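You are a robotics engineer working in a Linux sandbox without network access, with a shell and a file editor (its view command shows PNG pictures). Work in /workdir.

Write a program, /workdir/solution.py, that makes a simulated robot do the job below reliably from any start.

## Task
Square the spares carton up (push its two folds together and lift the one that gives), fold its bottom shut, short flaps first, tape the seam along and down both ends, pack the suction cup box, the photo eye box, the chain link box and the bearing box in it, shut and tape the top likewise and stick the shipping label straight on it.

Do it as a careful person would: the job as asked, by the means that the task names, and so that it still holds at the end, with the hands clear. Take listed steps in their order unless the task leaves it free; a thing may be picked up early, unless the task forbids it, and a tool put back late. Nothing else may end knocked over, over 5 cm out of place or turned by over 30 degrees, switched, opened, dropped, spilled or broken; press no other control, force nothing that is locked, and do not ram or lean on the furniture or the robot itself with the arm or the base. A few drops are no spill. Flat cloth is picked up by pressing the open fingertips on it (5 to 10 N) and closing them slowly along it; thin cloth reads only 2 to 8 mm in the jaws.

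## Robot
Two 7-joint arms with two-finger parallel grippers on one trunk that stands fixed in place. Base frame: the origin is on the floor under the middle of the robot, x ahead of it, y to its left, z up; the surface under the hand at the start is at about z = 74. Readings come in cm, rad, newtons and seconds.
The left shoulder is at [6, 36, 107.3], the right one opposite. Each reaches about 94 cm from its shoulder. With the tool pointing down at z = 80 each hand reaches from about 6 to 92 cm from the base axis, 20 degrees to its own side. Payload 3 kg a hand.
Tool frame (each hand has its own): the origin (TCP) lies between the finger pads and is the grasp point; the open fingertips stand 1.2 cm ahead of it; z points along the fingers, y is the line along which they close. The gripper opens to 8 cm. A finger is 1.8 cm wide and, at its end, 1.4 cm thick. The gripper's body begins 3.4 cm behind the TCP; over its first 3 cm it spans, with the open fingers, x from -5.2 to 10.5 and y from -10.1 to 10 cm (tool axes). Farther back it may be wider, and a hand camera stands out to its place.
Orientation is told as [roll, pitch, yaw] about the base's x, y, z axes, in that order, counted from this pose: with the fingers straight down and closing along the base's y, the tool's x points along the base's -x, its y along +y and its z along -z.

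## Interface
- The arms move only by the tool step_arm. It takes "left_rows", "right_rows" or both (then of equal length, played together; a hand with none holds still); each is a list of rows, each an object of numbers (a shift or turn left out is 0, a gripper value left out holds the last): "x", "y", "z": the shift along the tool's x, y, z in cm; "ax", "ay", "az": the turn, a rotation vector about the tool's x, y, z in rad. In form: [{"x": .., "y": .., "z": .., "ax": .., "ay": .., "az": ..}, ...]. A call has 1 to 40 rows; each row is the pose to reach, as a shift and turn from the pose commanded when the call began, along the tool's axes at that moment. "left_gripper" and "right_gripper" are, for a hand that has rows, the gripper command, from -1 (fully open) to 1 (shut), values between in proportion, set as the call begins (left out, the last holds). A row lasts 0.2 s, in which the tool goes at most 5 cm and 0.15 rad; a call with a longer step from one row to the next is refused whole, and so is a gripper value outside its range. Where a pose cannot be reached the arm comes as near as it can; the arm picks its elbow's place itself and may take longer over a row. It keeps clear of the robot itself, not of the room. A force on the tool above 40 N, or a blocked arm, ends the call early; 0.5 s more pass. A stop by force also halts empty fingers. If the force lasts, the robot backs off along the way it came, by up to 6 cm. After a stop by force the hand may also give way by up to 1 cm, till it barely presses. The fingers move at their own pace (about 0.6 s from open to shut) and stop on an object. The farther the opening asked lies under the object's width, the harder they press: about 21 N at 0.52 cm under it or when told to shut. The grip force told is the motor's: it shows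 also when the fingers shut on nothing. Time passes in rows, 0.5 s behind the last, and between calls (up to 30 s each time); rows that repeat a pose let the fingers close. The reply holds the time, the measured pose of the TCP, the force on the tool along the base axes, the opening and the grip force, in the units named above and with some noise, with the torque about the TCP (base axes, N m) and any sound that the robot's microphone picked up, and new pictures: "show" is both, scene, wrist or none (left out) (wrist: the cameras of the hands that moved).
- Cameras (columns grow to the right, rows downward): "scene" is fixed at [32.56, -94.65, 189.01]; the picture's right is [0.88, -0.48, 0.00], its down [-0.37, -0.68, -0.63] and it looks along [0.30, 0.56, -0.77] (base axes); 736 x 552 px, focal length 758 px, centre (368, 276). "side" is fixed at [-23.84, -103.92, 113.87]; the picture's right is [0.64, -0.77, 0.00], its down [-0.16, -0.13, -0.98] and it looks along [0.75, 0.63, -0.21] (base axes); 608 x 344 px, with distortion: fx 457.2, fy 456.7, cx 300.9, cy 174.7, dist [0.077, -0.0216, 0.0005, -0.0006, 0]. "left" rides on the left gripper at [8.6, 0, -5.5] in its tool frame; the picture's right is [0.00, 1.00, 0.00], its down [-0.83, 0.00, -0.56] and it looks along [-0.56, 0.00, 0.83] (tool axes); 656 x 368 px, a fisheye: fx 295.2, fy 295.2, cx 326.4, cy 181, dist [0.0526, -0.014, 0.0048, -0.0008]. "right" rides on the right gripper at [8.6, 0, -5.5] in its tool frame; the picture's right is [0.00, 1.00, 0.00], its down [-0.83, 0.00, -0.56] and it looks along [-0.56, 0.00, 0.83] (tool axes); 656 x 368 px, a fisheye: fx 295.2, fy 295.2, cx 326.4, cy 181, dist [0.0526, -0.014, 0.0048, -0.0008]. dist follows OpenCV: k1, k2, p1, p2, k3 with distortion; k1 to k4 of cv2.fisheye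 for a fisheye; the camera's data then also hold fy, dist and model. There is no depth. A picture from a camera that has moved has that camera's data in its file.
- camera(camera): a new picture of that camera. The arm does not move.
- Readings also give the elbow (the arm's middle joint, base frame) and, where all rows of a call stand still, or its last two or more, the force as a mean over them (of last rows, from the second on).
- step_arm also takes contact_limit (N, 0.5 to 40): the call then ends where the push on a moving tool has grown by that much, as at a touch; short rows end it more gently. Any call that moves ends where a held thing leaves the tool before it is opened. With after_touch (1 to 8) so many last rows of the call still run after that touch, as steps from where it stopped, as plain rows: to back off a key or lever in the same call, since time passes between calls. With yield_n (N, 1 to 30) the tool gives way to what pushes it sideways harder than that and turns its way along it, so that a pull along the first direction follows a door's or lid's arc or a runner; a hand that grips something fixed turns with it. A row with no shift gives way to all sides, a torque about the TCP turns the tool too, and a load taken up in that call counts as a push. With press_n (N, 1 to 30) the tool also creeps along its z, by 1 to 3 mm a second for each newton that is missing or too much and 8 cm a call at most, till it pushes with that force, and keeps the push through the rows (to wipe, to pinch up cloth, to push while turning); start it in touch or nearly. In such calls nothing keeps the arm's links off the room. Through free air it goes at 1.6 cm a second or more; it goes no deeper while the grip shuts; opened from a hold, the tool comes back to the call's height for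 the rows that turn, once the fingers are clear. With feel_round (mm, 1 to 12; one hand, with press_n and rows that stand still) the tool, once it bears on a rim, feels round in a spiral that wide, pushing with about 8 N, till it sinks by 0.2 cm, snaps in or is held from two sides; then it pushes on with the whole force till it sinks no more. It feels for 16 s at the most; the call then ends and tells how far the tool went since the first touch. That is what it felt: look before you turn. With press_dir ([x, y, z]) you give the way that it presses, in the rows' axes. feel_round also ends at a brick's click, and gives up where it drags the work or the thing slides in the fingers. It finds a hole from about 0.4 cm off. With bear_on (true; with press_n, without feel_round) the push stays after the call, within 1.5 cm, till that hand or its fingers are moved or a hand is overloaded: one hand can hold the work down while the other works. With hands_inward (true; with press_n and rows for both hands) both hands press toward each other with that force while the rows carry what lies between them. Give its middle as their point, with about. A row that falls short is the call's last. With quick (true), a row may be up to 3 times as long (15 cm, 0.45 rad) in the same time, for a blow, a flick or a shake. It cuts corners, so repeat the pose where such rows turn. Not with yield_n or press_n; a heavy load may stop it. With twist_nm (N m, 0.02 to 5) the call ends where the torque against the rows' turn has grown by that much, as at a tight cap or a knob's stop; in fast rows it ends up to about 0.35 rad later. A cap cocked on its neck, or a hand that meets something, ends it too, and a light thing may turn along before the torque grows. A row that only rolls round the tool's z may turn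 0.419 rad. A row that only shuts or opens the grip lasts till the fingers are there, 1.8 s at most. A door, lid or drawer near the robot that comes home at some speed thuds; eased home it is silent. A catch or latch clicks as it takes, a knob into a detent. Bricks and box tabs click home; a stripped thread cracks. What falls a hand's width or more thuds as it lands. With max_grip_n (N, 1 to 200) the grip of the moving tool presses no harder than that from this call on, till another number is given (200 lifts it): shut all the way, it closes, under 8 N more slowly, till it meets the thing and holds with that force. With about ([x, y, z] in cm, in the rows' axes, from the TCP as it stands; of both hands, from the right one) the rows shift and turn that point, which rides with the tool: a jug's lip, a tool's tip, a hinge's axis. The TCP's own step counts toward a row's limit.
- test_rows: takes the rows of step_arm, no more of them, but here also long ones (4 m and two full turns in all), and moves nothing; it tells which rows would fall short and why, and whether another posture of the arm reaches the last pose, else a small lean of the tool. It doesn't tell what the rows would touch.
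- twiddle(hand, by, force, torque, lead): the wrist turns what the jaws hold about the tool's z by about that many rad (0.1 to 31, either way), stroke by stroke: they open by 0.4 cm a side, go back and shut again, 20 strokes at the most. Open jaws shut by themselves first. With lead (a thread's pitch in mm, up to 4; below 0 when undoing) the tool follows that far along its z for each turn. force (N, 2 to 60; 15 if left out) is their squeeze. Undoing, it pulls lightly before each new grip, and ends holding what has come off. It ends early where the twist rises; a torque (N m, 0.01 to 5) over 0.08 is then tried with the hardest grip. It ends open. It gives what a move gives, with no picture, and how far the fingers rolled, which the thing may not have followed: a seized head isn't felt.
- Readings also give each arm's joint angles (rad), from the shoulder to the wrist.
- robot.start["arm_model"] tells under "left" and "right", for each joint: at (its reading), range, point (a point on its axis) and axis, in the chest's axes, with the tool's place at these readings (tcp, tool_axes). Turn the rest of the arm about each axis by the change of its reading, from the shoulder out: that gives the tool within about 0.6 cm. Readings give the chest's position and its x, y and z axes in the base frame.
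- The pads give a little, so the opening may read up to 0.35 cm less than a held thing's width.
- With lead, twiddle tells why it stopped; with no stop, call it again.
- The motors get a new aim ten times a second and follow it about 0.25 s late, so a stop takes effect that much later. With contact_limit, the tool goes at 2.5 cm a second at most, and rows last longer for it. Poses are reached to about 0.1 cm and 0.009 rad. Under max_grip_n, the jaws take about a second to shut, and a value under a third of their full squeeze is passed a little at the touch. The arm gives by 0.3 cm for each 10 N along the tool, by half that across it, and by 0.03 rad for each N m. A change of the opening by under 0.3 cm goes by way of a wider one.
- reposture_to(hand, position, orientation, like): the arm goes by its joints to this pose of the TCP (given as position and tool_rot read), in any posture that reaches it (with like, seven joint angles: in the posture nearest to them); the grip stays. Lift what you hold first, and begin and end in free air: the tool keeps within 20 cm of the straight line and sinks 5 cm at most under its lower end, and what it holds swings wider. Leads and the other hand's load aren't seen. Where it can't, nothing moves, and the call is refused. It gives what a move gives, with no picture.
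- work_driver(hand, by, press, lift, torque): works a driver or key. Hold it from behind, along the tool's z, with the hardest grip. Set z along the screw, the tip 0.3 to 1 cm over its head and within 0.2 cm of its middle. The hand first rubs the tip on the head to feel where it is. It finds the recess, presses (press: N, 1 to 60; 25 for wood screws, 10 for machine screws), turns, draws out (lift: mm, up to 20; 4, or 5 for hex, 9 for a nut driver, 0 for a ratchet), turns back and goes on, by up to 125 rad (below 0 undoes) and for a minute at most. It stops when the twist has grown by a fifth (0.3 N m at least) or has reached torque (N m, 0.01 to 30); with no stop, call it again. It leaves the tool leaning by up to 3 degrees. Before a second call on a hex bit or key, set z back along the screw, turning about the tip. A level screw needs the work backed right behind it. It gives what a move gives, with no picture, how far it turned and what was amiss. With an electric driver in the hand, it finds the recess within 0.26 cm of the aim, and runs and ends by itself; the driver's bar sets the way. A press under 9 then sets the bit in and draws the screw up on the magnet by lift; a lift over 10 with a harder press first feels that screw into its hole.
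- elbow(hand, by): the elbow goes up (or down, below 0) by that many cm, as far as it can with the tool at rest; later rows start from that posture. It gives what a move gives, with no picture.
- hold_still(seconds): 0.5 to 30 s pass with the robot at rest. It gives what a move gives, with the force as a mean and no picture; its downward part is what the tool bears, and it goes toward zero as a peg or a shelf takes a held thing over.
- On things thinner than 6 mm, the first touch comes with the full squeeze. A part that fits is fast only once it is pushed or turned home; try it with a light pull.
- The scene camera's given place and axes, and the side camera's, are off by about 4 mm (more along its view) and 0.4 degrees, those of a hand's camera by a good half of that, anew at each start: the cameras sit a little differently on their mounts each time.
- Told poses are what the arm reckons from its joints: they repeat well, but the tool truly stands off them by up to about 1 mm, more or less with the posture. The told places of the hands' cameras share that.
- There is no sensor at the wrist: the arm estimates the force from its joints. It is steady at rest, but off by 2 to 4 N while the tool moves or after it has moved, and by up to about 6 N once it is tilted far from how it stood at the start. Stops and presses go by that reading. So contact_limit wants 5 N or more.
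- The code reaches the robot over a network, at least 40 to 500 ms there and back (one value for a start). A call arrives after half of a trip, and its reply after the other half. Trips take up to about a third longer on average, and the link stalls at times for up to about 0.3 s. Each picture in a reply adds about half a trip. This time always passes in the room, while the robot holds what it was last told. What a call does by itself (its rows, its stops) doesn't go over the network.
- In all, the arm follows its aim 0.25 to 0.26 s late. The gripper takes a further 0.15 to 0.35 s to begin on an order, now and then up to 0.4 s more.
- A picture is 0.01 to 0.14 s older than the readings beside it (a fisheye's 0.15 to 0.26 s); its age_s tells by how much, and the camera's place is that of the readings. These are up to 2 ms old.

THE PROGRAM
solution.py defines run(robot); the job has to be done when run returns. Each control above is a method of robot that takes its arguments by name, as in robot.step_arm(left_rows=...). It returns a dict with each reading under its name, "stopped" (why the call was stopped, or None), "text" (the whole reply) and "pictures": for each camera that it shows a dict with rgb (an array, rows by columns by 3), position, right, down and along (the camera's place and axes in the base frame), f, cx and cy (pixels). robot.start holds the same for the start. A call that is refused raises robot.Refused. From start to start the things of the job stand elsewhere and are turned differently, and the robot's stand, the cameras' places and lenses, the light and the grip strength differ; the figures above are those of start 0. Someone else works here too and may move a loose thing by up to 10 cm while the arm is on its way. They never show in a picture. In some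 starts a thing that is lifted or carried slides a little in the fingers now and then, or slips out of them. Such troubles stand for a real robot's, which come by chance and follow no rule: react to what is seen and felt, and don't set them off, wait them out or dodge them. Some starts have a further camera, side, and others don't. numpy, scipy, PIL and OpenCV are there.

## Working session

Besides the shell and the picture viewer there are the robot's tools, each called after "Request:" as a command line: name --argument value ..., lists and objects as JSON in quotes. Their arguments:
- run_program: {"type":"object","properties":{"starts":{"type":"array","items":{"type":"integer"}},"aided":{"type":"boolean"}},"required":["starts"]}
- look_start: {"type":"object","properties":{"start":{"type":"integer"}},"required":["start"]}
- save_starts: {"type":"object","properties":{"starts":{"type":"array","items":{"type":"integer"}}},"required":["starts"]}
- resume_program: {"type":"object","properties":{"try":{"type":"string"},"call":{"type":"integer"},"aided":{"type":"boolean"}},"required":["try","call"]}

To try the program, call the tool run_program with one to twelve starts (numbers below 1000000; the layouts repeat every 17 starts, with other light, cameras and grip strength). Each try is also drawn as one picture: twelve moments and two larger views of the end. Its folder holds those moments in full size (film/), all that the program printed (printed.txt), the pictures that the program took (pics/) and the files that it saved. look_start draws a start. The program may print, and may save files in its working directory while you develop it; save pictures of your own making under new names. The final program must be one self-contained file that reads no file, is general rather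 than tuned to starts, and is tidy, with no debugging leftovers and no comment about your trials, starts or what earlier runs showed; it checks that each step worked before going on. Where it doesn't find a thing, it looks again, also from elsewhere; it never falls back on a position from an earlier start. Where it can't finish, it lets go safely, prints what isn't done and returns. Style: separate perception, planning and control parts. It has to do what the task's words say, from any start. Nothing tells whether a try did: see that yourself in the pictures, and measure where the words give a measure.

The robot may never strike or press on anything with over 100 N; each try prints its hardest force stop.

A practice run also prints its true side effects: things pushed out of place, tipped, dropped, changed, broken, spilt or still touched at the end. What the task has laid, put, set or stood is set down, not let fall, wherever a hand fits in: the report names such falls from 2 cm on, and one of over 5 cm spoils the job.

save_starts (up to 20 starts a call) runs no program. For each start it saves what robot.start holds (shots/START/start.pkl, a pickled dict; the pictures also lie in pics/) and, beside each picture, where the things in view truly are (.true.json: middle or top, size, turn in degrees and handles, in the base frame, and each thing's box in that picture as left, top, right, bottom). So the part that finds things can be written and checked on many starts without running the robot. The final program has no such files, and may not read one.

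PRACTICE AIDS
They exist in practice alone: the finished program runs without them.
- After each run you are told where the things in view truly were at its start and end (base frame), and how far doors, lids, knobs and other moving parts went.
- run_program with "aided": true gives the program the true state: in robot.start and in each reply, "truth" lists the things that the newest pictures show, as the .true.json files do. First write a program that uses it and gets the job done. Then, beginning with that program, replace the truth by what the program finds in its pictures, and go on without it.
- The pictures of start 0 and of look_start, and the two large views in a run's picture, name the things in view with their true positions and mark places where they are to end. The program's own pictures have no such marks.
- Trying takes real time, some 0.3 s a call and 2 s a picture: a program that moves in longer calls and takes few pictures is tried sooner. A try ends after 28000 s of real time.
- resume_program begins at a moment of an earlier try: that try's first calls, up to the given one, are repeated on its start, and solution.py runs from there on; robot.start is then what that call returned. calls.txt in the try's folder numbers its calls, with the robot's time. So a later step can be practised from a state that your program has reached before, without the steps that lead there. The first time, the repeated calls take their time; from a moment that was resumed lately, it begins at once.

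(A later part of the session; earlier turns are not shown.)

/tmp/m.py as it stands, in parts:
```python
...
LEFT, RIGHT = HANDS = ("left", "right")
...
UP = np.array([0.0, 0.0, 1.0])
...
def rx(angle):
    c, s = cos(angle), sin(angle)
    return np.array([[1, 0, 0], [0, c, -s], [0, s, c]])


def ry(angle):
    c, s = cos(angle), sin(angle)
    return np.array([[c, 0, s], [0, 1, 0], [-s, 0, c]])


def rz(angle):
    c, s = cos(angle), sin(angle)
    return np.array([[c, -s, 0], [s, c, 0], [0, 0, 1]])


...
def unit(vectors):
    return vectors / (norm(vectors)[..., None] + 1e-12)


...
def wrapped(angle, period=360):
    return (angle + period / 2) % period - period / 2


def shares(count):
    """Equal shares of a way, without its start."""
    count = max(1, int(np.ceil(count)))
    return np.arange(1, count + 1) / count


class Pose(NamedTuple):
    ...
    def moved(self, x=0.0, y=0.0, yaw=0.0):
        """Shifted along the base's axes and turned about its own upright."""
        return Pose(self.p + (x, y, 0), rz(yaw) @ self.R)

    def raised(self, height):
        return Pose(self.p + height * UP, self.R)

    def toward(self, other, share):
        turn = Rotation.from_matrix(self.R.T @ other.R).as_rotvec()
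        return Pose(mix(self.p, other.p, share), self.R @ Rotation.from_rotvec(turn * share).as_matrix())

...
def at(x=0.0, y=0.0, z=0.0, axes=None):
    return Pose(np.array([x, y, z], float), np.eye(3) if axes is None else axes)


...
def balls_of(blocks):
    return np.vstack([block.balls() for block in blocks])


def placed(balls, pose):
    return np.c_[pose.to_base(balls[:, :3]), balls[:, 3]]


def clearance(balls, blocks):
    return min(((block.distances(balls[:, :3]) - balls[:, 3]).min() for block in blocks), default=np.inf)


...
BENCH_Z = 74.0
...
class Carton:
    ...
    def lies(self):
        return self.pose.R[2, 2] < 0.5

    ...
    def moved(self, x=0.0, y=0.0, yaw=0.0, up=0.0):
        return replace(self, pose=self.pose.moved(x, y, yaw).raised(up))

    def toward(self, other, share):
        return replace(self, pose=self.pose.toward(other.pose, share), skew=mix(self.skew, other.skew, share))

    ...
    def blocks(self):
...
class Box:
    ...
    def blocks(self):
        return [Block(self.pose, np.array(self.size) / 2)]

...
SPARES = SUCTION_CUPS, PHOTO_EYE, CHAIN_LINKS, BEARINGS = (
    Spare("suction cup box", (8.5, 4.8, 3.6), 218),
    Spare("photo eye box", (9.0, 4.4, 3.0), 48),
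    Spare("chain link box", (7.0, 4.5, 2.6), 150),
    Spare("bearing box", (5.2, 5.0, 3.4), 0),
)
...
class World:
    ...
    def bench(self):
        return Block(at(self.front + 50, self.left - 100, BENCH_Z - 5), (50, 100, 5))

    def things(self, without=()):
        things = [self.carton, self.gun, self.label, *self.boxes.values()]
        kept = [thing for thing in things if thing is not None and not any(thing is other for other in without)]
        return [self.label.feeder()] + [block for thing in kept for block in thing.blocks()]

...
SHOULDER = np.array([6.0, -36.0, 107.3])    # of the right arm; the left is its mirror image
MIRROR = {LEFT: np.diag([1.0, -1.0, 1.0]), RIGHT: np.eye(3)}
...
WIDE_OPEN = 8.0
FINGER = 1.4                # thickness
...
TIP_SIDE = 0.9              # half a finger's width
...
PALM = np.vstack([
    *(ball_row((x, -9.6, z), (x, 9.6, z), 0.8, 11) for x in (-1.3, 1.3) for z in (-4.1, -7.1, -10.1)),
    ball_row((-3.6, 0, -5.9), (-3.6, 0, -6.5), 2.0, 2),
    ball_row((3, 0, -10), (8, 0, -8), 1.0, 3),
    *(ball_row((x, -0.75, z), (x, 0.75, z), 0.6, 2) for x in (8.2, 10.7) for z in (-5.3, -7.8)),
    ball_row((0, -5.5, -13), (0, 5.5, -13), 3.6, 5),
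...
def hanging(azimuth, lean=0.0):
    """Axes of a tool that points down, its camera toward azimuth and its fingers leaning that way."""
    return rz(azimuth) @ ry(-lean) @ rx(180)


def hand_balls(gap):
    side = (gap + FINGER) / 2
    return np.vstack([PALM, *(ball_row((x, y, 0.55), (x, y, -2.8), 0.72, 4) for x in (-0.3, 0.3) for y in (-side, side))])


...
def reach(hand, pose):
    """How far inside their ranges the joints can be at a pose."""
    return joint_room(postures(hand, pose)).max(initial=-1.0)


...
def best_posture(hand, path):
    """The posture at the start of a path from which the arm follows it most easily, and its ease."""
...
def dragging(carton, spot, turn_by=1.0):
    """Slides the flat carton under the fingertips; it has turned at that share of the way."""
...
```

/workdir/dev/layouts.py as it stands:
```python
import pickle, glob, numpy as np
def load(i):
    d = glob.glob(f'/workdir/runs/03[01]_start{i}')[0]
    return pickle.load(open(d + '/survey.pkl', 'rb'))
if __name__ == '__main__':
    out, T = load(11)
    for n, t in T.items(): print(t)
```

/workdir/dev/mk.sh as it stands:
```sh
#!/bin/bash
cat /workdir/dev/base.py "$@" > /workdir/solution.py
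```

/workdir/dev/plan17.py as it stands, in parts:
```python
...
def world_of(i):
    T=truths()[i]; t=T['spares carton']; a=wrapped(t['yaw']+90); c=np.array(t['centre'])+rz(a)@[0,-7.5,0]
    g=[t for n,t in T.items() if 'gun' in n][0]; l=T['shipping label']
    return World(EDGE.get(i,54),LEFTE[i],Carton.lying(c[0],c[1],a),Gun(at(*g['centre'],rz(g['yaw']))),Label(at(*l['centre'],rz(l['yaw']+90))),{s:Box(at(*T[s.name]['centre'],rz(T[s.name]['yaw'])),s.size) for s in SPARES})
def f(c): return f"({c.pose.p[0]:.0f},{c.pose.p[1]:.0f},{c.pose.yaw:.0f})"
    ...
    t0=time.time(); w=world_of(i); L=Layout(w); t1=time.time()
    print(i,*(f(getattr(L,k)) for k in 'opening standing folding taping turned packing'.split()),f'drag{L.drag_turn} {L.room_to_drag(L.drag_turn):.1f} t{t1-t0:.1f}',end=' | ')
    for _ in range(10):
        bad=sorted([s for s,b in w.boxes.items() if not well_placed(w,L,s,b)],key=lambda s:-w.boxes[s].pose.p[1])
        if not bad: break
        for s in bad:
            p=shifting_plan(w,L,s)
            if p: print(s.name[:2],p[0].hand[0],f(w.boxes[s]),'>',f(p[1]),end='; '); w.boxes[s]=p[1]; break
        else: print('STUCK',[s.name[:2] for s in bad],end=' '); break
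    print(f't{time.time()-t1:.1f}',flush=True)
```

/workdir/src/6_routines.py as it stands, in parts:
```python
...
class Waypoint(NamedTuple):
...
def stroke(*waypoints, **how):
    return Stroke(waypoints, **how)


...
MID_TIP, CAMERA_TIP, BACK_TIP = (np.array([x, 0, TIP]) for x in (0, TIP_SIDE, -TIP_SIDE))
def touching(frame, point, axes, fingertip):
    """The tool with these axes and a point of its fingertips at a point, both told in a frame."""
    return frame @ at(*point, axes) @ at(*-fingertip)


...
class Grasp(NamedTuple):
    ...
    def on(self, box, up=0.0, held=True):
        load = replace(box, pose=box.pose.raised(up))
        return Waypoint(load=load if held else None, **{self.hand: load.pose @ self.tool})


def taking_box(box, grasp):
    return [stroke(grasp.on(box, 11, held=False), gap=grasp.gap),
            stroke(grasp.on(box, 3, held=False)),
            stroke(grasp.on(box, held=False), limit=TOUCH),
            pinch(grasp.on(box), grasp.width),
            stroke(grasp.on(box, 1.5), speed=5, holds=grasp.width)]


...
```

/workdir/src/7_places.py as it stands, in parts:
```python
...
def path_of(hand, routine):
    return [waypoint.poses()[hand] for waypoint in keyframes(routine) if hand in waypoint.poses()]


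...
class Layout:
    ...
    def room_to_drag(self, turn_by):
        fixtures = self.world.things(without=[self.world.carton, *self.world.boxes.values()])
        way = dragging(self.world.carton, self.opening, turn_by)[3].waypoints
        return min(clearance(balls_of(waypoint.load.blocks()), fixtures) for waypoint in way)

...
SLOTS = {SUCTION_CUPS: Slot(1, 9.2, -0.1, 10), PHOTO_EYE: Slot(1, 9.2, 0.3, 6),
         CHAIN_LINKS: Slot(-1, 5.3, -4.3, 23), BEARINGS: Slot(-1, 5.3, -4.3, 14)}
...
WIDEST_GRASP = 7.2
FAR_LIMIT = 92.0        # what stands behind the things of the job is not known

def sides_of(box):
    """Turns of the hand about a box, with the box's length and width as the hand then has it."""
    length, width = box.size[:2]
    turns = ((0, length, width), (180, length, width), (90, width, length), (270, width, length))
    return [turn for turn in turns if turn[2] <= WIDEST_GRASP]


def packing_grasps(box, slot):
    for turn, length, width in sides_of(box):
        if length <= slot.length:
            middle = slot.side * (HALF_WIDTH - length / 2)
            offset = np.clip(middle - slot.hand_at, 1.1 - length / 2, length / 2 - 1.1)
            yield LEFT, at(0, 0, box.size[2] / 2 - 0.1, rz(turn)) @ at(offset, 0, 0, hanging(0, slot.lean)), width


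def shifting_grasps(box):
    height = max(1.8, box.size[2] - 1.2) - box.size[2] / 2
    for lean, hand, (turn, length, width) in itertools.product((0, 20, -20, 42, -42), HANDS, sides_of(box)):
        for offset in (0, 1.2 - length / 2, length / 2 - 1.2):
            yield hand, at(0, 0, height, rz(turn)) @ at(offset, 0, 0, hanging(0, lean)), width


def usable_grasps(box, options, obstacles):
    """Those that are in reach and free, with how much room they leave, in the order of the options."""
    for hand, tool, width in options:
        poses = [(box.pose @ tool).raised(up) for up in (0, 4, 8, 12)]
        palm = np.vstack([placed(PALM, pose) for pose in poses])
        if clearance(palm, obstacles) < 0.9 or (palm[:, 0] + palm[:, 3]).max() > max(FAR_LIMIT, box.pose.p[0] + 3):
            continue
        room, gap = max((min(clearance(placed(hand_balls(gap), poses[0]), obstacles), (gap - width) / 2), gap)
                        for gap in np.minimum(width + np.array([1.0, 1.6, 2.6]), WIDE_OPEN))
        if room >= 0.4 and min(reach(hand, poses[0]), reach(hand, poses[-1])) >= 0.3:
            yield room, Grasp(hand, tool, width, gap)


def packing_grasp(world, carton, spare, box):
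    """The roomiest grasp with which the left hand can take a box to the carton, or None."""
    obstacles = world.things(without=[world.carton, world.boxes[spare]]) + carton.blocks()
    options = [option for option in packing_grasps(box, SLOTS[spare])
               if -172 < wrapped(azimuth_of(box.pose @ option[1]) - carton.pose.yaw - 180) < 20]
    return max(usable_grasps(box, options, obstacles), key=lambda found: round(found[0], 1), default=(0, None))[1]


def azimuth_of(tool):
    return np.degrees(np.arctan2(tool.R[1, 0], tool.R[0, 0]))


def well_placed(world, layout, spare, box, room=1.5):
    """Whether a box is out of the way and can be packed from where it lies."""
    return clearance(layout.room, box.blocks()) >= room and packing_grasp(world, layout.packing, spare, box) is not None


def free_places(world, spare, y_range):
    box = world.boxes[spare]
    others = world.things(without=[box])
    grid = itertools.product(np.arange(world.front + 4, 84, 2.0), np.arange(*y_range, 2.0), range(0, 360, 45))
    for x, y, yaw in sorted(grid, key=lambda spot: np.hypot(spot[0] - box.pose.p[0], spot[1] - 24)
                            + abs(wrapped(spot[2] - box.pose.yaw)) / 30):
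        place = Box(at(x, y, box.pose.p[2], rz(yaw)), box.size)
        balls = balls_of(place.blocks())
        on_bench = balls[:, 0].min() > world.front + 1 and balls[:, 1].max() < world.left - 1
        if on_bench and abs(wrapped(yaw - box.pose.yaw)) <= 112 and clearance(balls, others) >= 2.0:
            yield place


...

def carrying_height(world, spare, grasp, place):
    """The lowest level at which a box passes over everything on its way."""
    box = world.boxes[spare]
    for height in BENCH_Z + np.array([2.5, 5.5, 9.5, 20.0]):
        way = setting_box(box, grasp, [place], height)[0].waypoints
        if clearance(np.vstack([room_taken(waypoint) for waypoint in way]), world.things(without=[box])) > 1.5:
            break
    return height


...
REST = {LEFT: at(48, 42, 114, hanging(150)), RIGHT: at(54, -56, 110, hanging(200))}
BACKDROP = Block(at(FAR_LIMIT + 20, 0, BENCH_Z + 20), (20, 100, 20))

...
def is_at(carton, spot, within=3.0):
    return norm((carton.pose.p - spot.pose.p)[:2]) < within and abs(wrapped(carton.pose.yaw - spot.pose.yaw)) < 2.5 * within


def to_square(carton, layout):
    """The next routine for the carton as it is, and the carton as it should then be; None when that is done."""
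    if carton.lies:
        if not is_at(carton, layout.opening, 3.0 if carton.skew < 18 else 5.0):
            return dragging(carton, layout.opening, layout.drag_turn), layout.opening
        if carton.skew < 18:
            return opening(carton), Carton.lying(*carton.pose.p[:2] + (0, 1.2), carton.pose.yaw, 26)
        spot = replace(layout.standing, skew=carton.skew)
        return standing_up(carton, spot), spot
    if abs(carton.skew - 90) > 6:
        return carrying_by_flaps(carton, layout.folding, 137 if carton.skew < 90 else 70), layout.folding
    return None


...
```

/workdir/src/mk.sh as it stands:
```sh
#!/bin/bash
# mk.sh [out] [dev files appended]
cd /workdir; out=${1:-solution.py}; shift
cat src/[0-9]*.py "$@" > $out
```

View /workdir/pics/m.png

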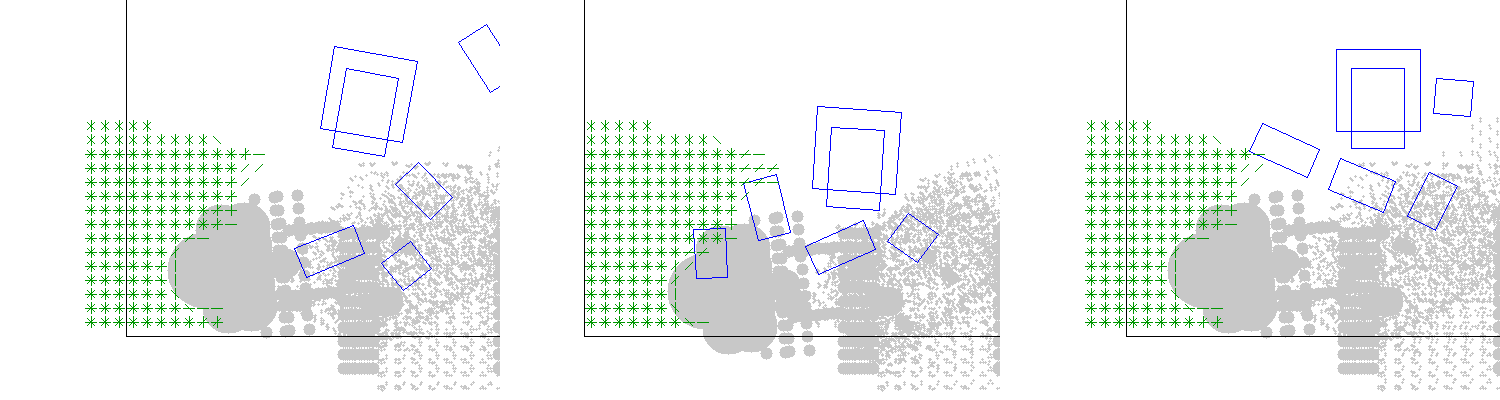

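```bash
cd /workdir; python3 - <<'E'
s=open('src/6_routines.py').read()
s=s.replace('''    return [stroke(grasp.on(box, 11, held=False), gap=grasp.gap),
''','''    return [stroke(Waypoint(**{grasp.hand: box.pose @ grasp.tool @ at(z=-12)}), gap=grasp.gap),
''')
s+='''

def sliding_box(hand, axes, box, place):
    """Draws a box over the bench under the shut fingertips."""
    trailing = -0.6 * unit(place.pose.p - box.pose.p)
    lowest = MID_TIP + np.r_[np.clip(-5 * axes[2, :2], -1, 1) * (TIP_SIDE, FINGER), 0]

    def on_top(where, up=0.0, back=0.0):
        tool = touching(at(*where.pose.p + trailing), (0, 0, box.size[2] / 2 + up), axes, lowest)
        return Waypoint(**{hand: tool @ at(z=-back)})

    return [stroke(on_top(box, back=11), gap=3.0),
            stroke(on_top(box, 3), on_top(box, 0.6), gap=0.0, speed=8),
            stroke(on_top(box), press=-7 * UP, dwell=1.4),
            stroke(on_top(place), press=-7 * UP, speed=3),
            stroke(on_top(place, 3), on_top(place, back=11))]
'''
open('src/6_routines.py','w').write(s)
s=open('src/7_places.py').read()
i=s.index('def shifting_grasps'); j=s.index('def packing_grasp(')
s=s[:i]+'''def shifting_grasps(box):
    for depth, lean, hand, (turn, length, width) in itertools.product((0.8, 0.1), (0, 20, -20), HANDS, sides_of(box)):
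        for offset in (0, 1.4 - length / 2, length / 2 - 1.4):
            yield hand, at(0, 0, box.size[2] / 2 - depth, rz(turn)) @ at(offset, 0, 0, hanging(0, lean)), width


def palm_is_free(poses, obstacles):
    palm = np.vstack([placed(PALM, pose) for pose in poses])
    return (palm[:, 0] + palm[:, 3]).max() < FAR_LIMIT and clearance(palm, obstacles) >= 0.9


def usable_grasps(box, options, obstacles):
    """Those that are in reach and free, with how much room they leave, in the order of the options."""
    for hand, tool, width in options:
        pose = box.pose @ tool
        poses = [pose, pose.raised(3), pose @ at(z=-7), pose.raised(8), pose @ at(z=-12)]
        if palm_is_free(poses, obstacles):
            room, gap = max((min(clearance(placed(hand_balls(gap), pose), obstacles), (gap - width) / 2), gap)
                            for gap in np.minimum(width + np.array([1.0, 1.6, 2.6]), WIDE_OPEN))
            if room >= 0.4 and min(reach(hand, pose), reach(hand, pose.raised(12))) >= 0.3:
                yield room, Grasp(hand, tool, width, gap)


'''+s[j:]
i=s.index('def free_places'); j=s.index('def carrying_height')
s=s[:i]+'''def is_free(world, spare, place, room):
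    balls = balls_of(place.blocks())
    return (balls[:, 0].min() > world.front + 1 and balls[:, 1].max() < world.left - 1
            and clearance(balls, world.things(without=[world.boxes[spare]])) >= room)


def free_places(world, spare, y_range):
    """Places for a box, the ones farthest to the left first."""
    box = world.boxes[spare]
    turns = [turn for turn in wrapped(np.arange(0, 360, 90) - box.pose.yaw) if abs(turn) < 120]
    grid = itertools.product(np.arange(world.front + 4, 84, 1.5), np.arange(*y_range, 1.5), turns)
    for x, y, turn in sorted(grid, key=lambda spot: 0.1 * spot[0] - spot[1] + abs(spot[2]) / 45):
        place = Box(at(x, y, box.pose.p[2], rz(turn) @ box.pose.R), box.size)
        if is_free(world, spare, place, 2.0):
            yield place


def shifting_plan(world, layout, spare):
    """A grasp and a better place for a box, or None. What only the right hand reaches is first brought near."""
    box = world.boxes[spare]
    obstacles = world.things(without=[box])
    grasps = [grasp for _, grasp in sorted(usable_grasps(box, shifting_grasps(box), obstacles),
                                           key=lambda found: -min(found[0], 0.8))]
    settled = [other for other in world.boxes if other != spare and well_placed(world, layout, other, world.boxes[other])]

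    def good(place):
        after = replace(world, boxes={**world.boxes, spare: place})
        return well_placed(after, layout, spare, place, 1.0) and all(well_placed(after, layout, other, after.boxes[other])
                                                                     for other in settled)

    def near(place):
        return any(usable_grasps(place, packing_grasps(place, SLOTS[spare]), obstacles))

    by_left = [grasp for grasp in grasps if grasp.hand == LEFT]
    places = filter(good, free_places(world, spare, (4, 32))) if by_left else filter(near, free_places(world, spare, (-10, 10)))
    for place in places if grasps else ():
        for grasp in (by_left or grasps)[:12]:
            tools = [box.pose.toward(place.pose, share).raised(8) @ grasp.tool for share in np.linspace(0, 1, 7)]
            if any(usable_grasps(place, [grasp[:3]], obstacles)) and best_posture(grasp.hand, tools)[1] > 0.1:
                return grasp, place
    return None


def sliding_plan(world, spare):
    """A routine that draws a box to where it can be grasped, or None."""
    box = world.boxes[spare]
    obstacles = world.things(without=[box])
    room = min(0.8, clearance(balls_of(box.blocks()), obstacles) - 0.2)
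    for distance, heading in itertools.product((5, 9, 14), (180, 150, 210, 120, 240, 90, 270, 45, 315)):
        way = [replace(box, pose=box.pose.moved(*distance * share * rz(heading)[:2, 0])) for share in shares(distance / 2)]
        if all(is_free(world, spare, place, room) for place in way) and any(
                found[0] > 0.75 for found in usable_grasps(way[-2], shifting_grasps(box), obstacles)):
            for tilt, hand, azimuth in itertools.product((0, 20, 35), HANDS, range(90, 450, 30)):
                outward = box.pose.p - MIRROR[hand] @ SHOULDER
                bearing = np.degrees(np.arctan2(outward[1], outward[0]))
                routine = sliding_box(hand, rz(bearing) @ ry(-tilt) @ hanging(azimuth), box, way[-1])
                path = path_of(hand, routine)
                if palm_is_free(path, obstacles + [world.bench()]) and best_posture(hand, path)[1] > 0.2:
                    return routine
    return None


'''+s[j:]
s=s.replace('''def well_placed(world, layout, spare, box, room=1.5):
    """Whether a box is out of the way and can be packed from where it lies."""
    return clearance(layout.room, box.blocks()) >= room and packing_grasp(world, layout.packing, spare, box) is not None
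''','''def well_placed(world, layout, spare, box, to_spare=0.0):
    """Whether a box is out of the way and can be packed from where it lies."""
    return (clearance(layout.room, box.blocks()) >= 1.0 + to_spare
            and packing_grasp(world, layout.packing, spare, replace(box, pose=box.pose.moved(to_spare, -to_spare))) is not None
            and packing_grasp(world, layout.packing, spare, box) is not None)
''')
s=s.replace('''    obstacles = world.things(without=[world.carton, world.boxes[spare]]) + carton.blocks()
''','''    gone = [world.boxes.get(other) for other in SPARES[:SPARES.index(spare) + 1]]
    obstacles = world.things(without=[world.carton, *gone]) + carton.blocks()
''')
open('src/7_places.py','w').write(s)
s=open('dev/plan17.py').read()
s=s.replace('''        else: print('STUCK',[s.name[:2] for s in bad],end=' '); break
''','''        else:
            for s in bad:
                r=sliding_plan(w,s)
                if r:
                    (h,a),(_,b)=[next(iter(r[k].waypoints[0].poses().items())) for k in (2,3)]; new=replace(w.boxes[s],pose=w.boxes[s].pose.moved(*(b.p-a.p)[:2]))
                    print(s.name[:2],'SLIDE',h[0],f(w.boxes[s]),'>',f(new),f'{np.degrees(np.arccos(-a.R[2,2])):.0f}/{azimuth_of(a):.0f}',end='; '); w.boxes[s]=new; break
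            else: print('STUCK',[s.name[:2] for s in bad],end=' '); break
''').replace("*(f(getattr(L,k)) for k in 'opening standing folding taping turned packing'.split()),f'drag{L.drag_turn} {L.room_to_drag(L.drag_turn):.1f} t{t1-t0:.1f}',","")
open('dev/plan17.py','w').write(s)
E
(timeout 550 python3 dev/plan17.py 0 1 2 3 4 5 6 7 8 > /tmp/a.txt &  timeout 550 python3 dev/plan17.py 9 10 11 12 13 14 15 16 > /tmp/b.txt; wait); cat /tmp/a.txt /tmp/b.txt
```

```text
0 | be l (83,18,-81) > (58,31,-90); ch l (63,9,4) > (67,31,-0); su r (76,-4,-122) > (58,10,-90); su l (58,10,-90) > (76,31,-90); t3.3
1 | ch l (72,14,-84) > (80,31,0); su l (62,9,61) > (60,22,0); t2.4
2 | ph l (69,6,-162) > (61,31,-180); be l (83,5,-12) > (72,31,-0); su l (62,-4,-5) > (80,31,0); ch l (79,-4,-15) > (60,24,0); t2.4
3 | ph l (62,15,-163) > (61,30,180); be l (69,-1,-164) > (72,28,-180); su l (60,-4,-122) > (80,30,-180); ch l (70,-11,-137) > (60,22,-180); t2.6
4 | ch l (67,15,35) > (60,30,0); be l (78,1,12) > (68,28,0); su l (62,-3,52) > (78,30,0); ph l (77,-10,-20) > (61,20,-0); t2.5
5 | ch l (75,4,11) > (58,31,90); su l (65,4,-78) > (74,31,-90); t1.3
6 | ph l (66,-2,112) > (61,24,-180); be l (64,-13,-52) > (70,22,-90); ch r (75,-16,-135) > (58,10,-90); ch l (58,10,-90) > (79,24,-0); STUCK ['su'] t3.5
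7 | ch l (73,-17,-27) > (60,24,0); ph SLIDE l (80,4,-114) > (76,4,-114) 20/67; su SLIDE r (76,-7,-112) > (71,-9,-112) 0/143; su r (71,-9,-112) > (58,10,-90); su l (58,10,-90) > (70,24,-0); STUCK ['be'] t3.3
8 | ph l (59,2,-64) > (61,31,-0); be l (74,-3,-14) > (72,31,-0); ch l (73,-11,48) > (80,31,0); su l (64,-15,179) > (60,24,-180); t1.8
9 | be l (78,23,38) > (58,31,0); ch l (71,8,150) > (76,31,-180); t1.7
10 | su l (71,-3,-108) > (58,31,-90); be l (58,-9,-30) > (66,31,0); STUCK ['ch'] t2.3
11 | su l (63,10,8) > (64,31,-0); ph l (76,9,68) > (72,31,90); STUCK ['be'] t1.9
12 | ph r (79,3,-105) > (76,5,-90); ph l (76,5,-90) > (62,31,-90); su l (66,-3,-90) > (76,31,-90); t1.6
13 | ch l (65,3,175) > (60,30,180); be l (65,-7,134) > (68,28,90); su l (75,-8,171) > (78,30,180); t2.5
14 | ph l (67,-4,-66) > (61,30,-0); be r (68,-14,-126) > (58,8,-90); be l (58,8,-90) > (72,28,-90); su SLIDE l (72,7,14) > (67,7,14) 0/66; su l (67,7,14) > (80,30,0); t2.0
15 | ph l (77,-3,131) > (61,24,180); su l (62,-14,-87) > (73,24,-0); be r (77,-17,97) > (58,10,90); be l (58,10,90) > (70,16,90); STUCK ['ch'] t2.7
16 | su l (64,6,101) > (62,31,90); ch SLIDE l (86,22,9) > (81,22,9) 35/170; ch l (81,22,9) > (72,25,0); t1.4
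```

```bash
cd /workdir; cat > /tmp/v.py <<'E'
import sys; sys.argv=sys.argv[:1]; __name__='x'
exec(open('/workdir/dev/plan17.py').read())
for i,s in ((6,SUCTION_CUPS),(7,BEARINGS),(10,CHAIN_LINKS),(11,BEARINGS),(15,CHAIN_LINKS)):
    w=world_of(i); b=w.boxes[s]; print(i,s.name,f(b),'label',f(w.label),'carton',f(w.carton))
    ob=w.things(without=[b]); ob2=w.things(without=[b,w.carton])
    for h in (180,210,240):
        print('  ',h,[(d,int(is_free(w,s,p,.8)),len([1 for g in usable_grasps(p,shifting_grasps(b),ob2) if g[0]>.75])) for d in (3,5,7,9,14) for p in [replace(b,pose=b.pose.moved(*d*rz(h)[:2,0]))]])
    o=b.pose.p-SHOULDER; be=np.degrees(np.arctan2(o[1],o[0]))
    for tilt in (20,35,45):
        print('  tilt',tilt,[(az,int(palm_is_free(p,ob+[w.bench()])),round(float(min(reach(RIGHT,q) for q in p)),2)) for az in range(90,450,45) for p in [path_of(RIGHT,sliding_box(RIGHT,rz(be)@ry(-tilt)@hanging(az),b,replace(b,pose=b.pose.moved(-5,-2))))]])
E
python3 /tmp/v.py
```

```text
6 suction cup box (94,-25,33) label (86,-7,-10) carton (67,-44,-4)
   180 [(3, 1, 0), (5, 1, 0), (7, 1, 4), (9, 0, 8), (14, 0, 24)]
   210 [(3, 1, 0), (5, 1, 0), (7, 1, 2), (9, 0, 8), (14, 0, 22)]
   240 [(3, 1, 0), (5, 1, 0), (7, 1, 0), (9, 1, 0), (14, 1, 4)]
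  tilt 20 [(90, 0, -1.0), (135, 0, -1.0), (180, 0, -1.0), (225, 0, -1.0), (270, 0, -1.0), (315, 0, -1.0), (360, 0, -1.0), (405, 0, -1.0)]
  tilt 35 [(90, 0, -1.0), (135, 0, -1.0), (180, 0, 0.15), (225, 0, -1.0), (270, 0, -1.0), (315, 0, -1.0), (360, 0, 0.15), (405, 0, -1.0)]
  tilt 45 [(90, 0, 0.32), (135, 0, 0.31), (180, 0, 0.34), (225, 0, 0.31), (270, 0, 0.32), (315, 0, 0.31), (360, 0, 0.34), (405, 0, 0.17)]
7 bearing box (88,-20,85) label (86,-9,0) carton (72,-42,-0)
   180 [(3, 1, 0), (5, 1, 0), (7, 1, 4), (9, 0, 4), (14, 0, 11)]
   210 [(3, 0, 0), (5, 0, 0), (7, 0, 0), (9, 0, 37), (14, 0, 59)]
   240 [(3, 0, 0), (5, 0, 0), (7, 0, 0), (9, 0, 14), (14, 0, 44)]
  tilt 20 [(90, 0, 0.35), (135, 0, 0.32), (180, 0, 0.42), (225, 0, 0.32), (270, 0, 0.35), (315, 0, 0.32), (360, 0, 0.42), (405, 0, -1.0)]
  tilt 35 [(90, 0, 0.55), (135, 0, 0.55), (180, 0, 0.56), (225, 0, 0.55), (270, 0, 0.55), (315, 0, 0.55), (360, 0, 0.56), (405, 0, 0.33)]
  tilt 45 [(90, 0, 0.53), (135, 0, 0.53), (180, 0, 0.53), (225, 0, 0.53), (270, 0, 0.53), (315, 0, 0.53), (360, 0, 0.53), (405, 0, 0.49)]
10 chain link box (91,-12,51) label (90,3,-27) carton (70,-34,6)
   180 [(3, 1, 0), (5, 1, 0), (7, 0, 2), (9, 0, 8), (14, 0, 20)]
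   210 [(3, 1, 0), (5, 1, 0), (7, 0, 2), (9, 0, 6), (14, 0, 18)]
   240 [(3, 1, 0), (5, 1, 0), (7, 1, 0), (9, 1, 0), (14, 0, 6)]
  tilt 20 [(90, 0, -1.0), (135, 0, -1.0), (180, 0, -1.0), (225, 0, -1.0), (270, 0, -1.0), (315, 0, -1.0), (360, 0, -1.0), (405, 0, -1.0)]
  tilt 35 [(90, 0, -1.0), (135, 0, -1.0), (180, 0, 0.05), (225, 0, -1.0), (270, 0, -1.0), (315, 0, -1.0), (360, 0, 0.04), (405, 0, -1.0)]
  tilt 45 [(90, 0, 0.29), (135, 0, 0.28), (180, 0, 0.3), (225, 0, 0.28), (270, 0, 0.29), (315, 0, 0.28), (360, 0, 0.3), (405, 0, 0.14)]
11 bearing box (90,-11,54) label (89,13,-25) carton (67,-21,9)
   180 [(3, 1, 0), (5, 1, 4), (7, 1, 16), (9, 0, 30), (14, 0, 64)]
   210 [(3, 1, 0), (5, 1, 2), (7, 1, 12), (9, 0, 28), (14, 0, 42)]
   240 [(3, 1, 0), (5, 1, 0), (7, 1, 0), (9, 1, 4), (14, 0, 28)]
  tilt 20 [(90, 0, -1.0), (135, 0, -1.0), (180, 0, -1.0), (225, 0, -1.0), (270, 0, -1.0), (315, 0, -1.0), (360, 0, -1.0), (405, 0, -1.0)]
  tilt 35 [(90, 0, 0.19), (135, 0, 0.13), (180, 0, 0.27), (225, 0, 0.13), (270, 0, 0.19), (315, 0, 0.13), (360, 0, 0.27), (405, 0, -1.0)]
  tilt 45 [(90, 0, 0.35), (135, 0, 0.35), (180, 0, 0.36), (225, 0, 0.35), (270, 0, 0.35), (315, 0, 0.35), (360, 0, 0.36), (405, 0, 0.23)]
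15 chain link box (90,-26,-20) label (86,-9,0) carton (72,-42,-0)
   180 [(3, 0, 0), (5, 0, 0), (7, 0, 0), (9, 0, 2), (14, 0, 28)]
   210 [(3, 0, 2), (5, 0, 8), (7, 0, 12), (9, 0, 18), (14, 0, 24)]
   240 [(3, 0, 2), (5, 0, 4), (7, 0, 6), (9, 0, 8), (14, 0, 15)]
  tilt 20 [(90, 0, -1.0), (135, 0, -1.0), (180, 0, 0.17), (225, 0, -1.0), (270, 0, -1.0), (315, 0, -1.0), (360, 0, 0.17), (405, 0, -1.0)]
  tilt 35 [(90, 0, 0.48), (135, 0, 0.48), (180, 0, 0.49), (225, 0, 0.48), (270, 0, 0.48), (315, 0, 0.48), (360, 0, 0.49), (405, 0, 0.24)]
  tilt 45 [(90, 0, 0.48), (135, 0, 0.48), (180, 0, 0.48), (225, 0, 0.48), (270, 0, 0.48), (315, 0, 0.48), (360, 0, 0.48), (405, 0, 0.42)]
```

```bash
cd /workdir; python3 - <<'E'
s=open('src/7_places.py').read()
s=s.replace("itertools.product((0.8, 0.1), (0, 20, -20), HANDS","itertools.product((0.8, 0.1), (0, 20, -20, 45), HANDS")
s=s.replace('''def palm_is_free(poses, obstacles):
    palm = np.vstack([placed(PALM, pose) for pose in poses])
    return (palm[:, 0] + palm[:, 3]).max() < FAR_LIMIT and clearance(palm, obstacles) >= 0.9
''','''def palm_is_free(poses, box, obstacles):
    """Whether the hand's body clears the bench, the box, the other things and whatever stands behind them."""
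    x, _, z, radius = (palm := np.vstack([placed(PALM, pose) for pose in poses])).T
    return ((x + radius - (z - BENCH_Z) / 4).max() < max(FAR_LIMIT, box.pose.p[0] + 2) and (z - radius).min() > BENCH_Z + 0.8
            and clearance(palm, obstacles + box.blocks()) >= 0.9)
''')
s=s.replace("palm_is_free(poses, obstacles):","palm_is_free(poses, box, obstacles):").replace("palm_is_free(path, obstacles + [world.bench()])","palm_is_free(path, box, obstacles)")
s=s.replace("itertools.product((0, 20, 35), HANDS","itertools.product((0, 20, 35, 48), HANDS").replace("FAR_LIMIT = 92.0 ","FAR_LIMIT = 90.0 ").replace("at(FAR_LIMIT + 20,","at(FAR_LIMIT + 22,")
s=s.replace("itertools.product((5, 9, 14), (180","itertools.product((5, 8, 11, 14), (180")
s=s.replace('''def to_square(carton, layout):
    """The next routine for the carton as it is, and the carton as it should then be; None when that is done."""
    if carton.lies:
        if not is_at(carton, layout.opening, 3.0 if carton.skew < 18 else 5.0):
            return dragging(carton, layout.opening, layout.drag_turn), layout.opening
''','''def to_draw_near(carton, layout):
    """The next routine for the carton as it is, and the carton as it should then be; None when that is done."""
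    if is_at(carton, layout.opening, 3.0 if carton.skew < 18 else 5.0):
        return None
    return dragging(carton, layout.opening, layout.drag_turn), layout.opening


def to_square(carton, layout):
    if carton.lies:
        if move := to_draw_near(carton, layout):
            return move
''')
open('src/7_places.py','w').write(s)
s=open('dev/plan17.py').read()
s=s.replace('''else: print('STUCK',[s.name[:2] for s in bad],end=' '); break''','''else:
                print('STUCK',[s.name[:2] for s in bad],end=' ')
                if w.carton is L.opening: break
                w.carton=L.opening''').replace('range(10)','range(14)')
open('dev/plan17.py','w').write(s)
E
(timeout 550 python3 dev/plan17.py 6 7 16 > /tmp/a.txt &  timeout 550 python3 dev/plan17.py 10 11 14 15 > /tmp/b.txt; wait); cat /tmp/a.txt /tmp/b.txt
```

```text
6 | ph l (66,-2,112) > (61,24,-180); be l (64,-13,-52) > (70,22,-90); ch r (75,-16,-135) > (58,10,-90); ch l (58,10,-90) > (79,24,-0); su SLIDE r (94,-25,33) > (89,-25,33) 48/146; su r (89,-25,33) > (60,10,-0); su l (60,10,-0) > (79,16,-0); t4.4
7 | ch l (73,-17,-27) > (60,24,0); ph SLIDE l (80,4,-114) > (76,4,-114) 20/67; su SLIDE r (76,-7,-112) > (70,-7,-112) 0/143; su l (70,-7,-112) > (70,24,180); STUCK ['be'] STUCK ['be'] t5.5
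16 | su l (64,6,101) > (62,31,90); ch SLIDE l (86,22,9) > (81,22,9) 35/80; ch l (81,22,9) > (72,25,0); t2.0
10 | su l (71,-3,-108) > (58,31,-90); be l (58,-9,-30) > (66,31,0); ch SLIDE r (91,-12,51) > (84,-8,51) 48/-25; ch r (84,-8,51) > (58,10,90); ch l (58,10,90) > (73,31,90); t3.0
11 | su l (63,10,8) > (64,31,-0); ph l (76,9,68) > (72,31,90); be SLIDE r (90,-11,54) > (85,-11,54) 35/-163; be r (85,-11,54) > (62,10,90); be l (62,10,90) > (80,31,90); t2.4
14 | su l (72,7,14) > (68,30,0); ph l (67,-4,-66) > (58,26,-90); be r (68,-14,-126) > (58,8,-90); be l (58,8,-90) > (78,28,-90); t2.3
15 | ph l (77,-3,131) > (61,24,180); su l (62,-14,-87) > (73,24,-0); be r (77,-17,97) > (58,10,90); be l (58,10,90) > (70,16,90); ch SLIDE r (90,-26,-20) > (90,-31,-20) 35/152; ch r (90,-31,-20) > (60,10,-0); ch SLIDE l (60,10,-0) > (60,14,-0) 0/64; ch SLIDE l (60,14,-0) > (60,10,-0) 0/68; ch SLIDE l (60,10,-0) > (60,14,-0) 0/64; ch SLIDE l (60,14,-0) > (60,10,-0) 0/68; ch SLIDE l (60,10,-0) > (60,14,-0) 0/64; ch SLIDE l (60,14,-0) > (60,10,-0) 0/68; ch SLIDE l (60,10,-0) > (60,14,-0) 0/64; ch SLIDE l (60,14,-0) > (60,10,-0) 0/68; t20.8
```

```bash
cd /workdir; python3 - <<'E'
s=open('src/7_places.py').read()
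s=s.replace("key=lambda spot: 0.1 * spot[0] - spot[1] + abs(spot[2]) / 45","key=lambda spot: abs(spot[2]) / 90 - 0.3 * spot[0] - spot[1]").replace("the ones farthest to the left first","the most out of the way first")
i=s.index('def sliding_plan'); j=s.index('def carrying_height')
s=s[:i]+'''def sliding_plan(world, spare):
    """A routine that draws a box to where it can be grasped; None if there is none, or no need."""
    box = world.boxes[spare]
    obstacles = world.things(without=[box])
    room = min(0.8, clearance(balls_of(box.blocks()), obstacles) - 0.2)

    def graspable(place):
        return any(found[0] > 0.75 for found in usable_grasps(place, shifting_grasps(box), obstacles))

    def tools():
        leans = ((0, 0), (20, 0), (0, 15), (0, -15), (20, 15), (20, -15), (35, 0), (48, 0))
        for (outward, sideways), hand, azimuth in itertools.product(leans, HANDS, range(90, 450, 30)):
            x, y, _ = box.pose.p - MIRROR[hand] @ SHOULDER
            yield hand, rz(np.degrees(np.arctan2(y, x))) @ ry(-outward) @ rx(sideways) @ hanging(azimuth)

    for distance, heading in () if graspable(box) else itertools.product((5, 8, 11, 14), (180, 150, 210, 120, 240, 90, 270, 45)):
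        way = [replace(box, pose=box.pose.moved(*distance * share * rz(heading)[:2, 0])) for share in shares(distance / 2)]
        if all(is_free(world, spare, place, room) for place in way) and graspable(way[-2]):
            for hand, axes in tools():
                routine = sliding_box(hand, axes, box, way[-1])
                path = path_of(hand, routine)
                if palm_is_free(path, box, obstacles) and best_posture(hand, path)[1] > 0.2:
                    return routine
    return None


'''+s[j:]
open('src/7_places.py','w').write(s)
E
(timeout 550 python3 dev/plan17.py 0 1 2 3 4 5 6 7 8 > /tmp/a.txt &  timeout 550 python3 dev/plan17.py 9 10 11 12 13 14 15 16 > /tmp/b.txt; wait); cat /tmp/a.txt /tmp/b.txt | sed -E 's/ \([-0-9,]+\) > />/g'
```

```text
0 | be l>(79,31,-90); ch l>(68,31,-0); su r>(64,10,-90); su l>(58,31,-90); t2.1
1 | su l>(84,31,0); t0.5
2 | ph l>(84,31,-180); be l>(73,31,-0); su l>(64,31,0); ch l>(79,24,0); t1.6
3 | ph l>(84,30,180); be l>(73,28,-180); su l>(64,30,-180); ch l>(79,20,-180); t3.0
4 | ch l>(79,30,0); be l>(70,28,0); su l>(61,30,0); ph l>(82,22,-0); t2.2
5 | ch l>(79,31,-0); su l>(58,31,-90); t1.3
6 | ph l>(84,24,-180); be l>(74,22,-90); ch r>(78,10,-180); ch l>(64,24,-180); su SLIDE r>(89,-25,33) 48/146; su r>(79,10,-0); t3.8
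7 | ch l>(79,24,0); ph SLIDE l>(76,4,-114) 20/67; su SLIDE r>(70,-7,-112) 0/143; su l>(68,24,180); STUCK ['be'] be SLIDE r>(83,-29,85) 25/162; be r>(68,10,90); be l>(60,22,90); t7.2
8 | ph l>(84,31,-0); be l>(73,31,-0); ch l>(66,31,90); su l>(82,24,-180); t2.7
9 | be l>(79,31,0); ch l>(61,31,-180); t1.8
10 | su l>(84,31,-180); be l>(74,31,0); ch SLIDE r>(84,-8,51) 48/-25; ch r>(78,10,-0); ch l>(64,31,-0); t2.8
11 | su l>(83,31,-0); ph l>(74,31,90); be SLIDE r>(85,-11,54) 35/-163; be r>(78,10,90); be l>(66,31,90); t1.6
12 | ph r>(78,5,-90); ph l>(84,31,180); su l>(72,31,-0); t1.6
13 | ch l>(79,30,180); be l>(70,28,90); su l>(61,30,180); t2.3
14 | su l>(84,30,0); ph l>(72,30,-0); be r>(76,10,-180); t1.5
15 | ph l>(84,24,180); su l>(72,24,-0); be r>(80,10,90); be l>(62,22,90); ch SLIDE r>(90,-31,-20) 25/-173; ch r>(80,10,-0); ch l>(78,16,-0); t4.7
16 | su l>(67,31,90); ch SLIDE l>(81,22,9) 25/170; ch l>(79,25,0); t2.1
```

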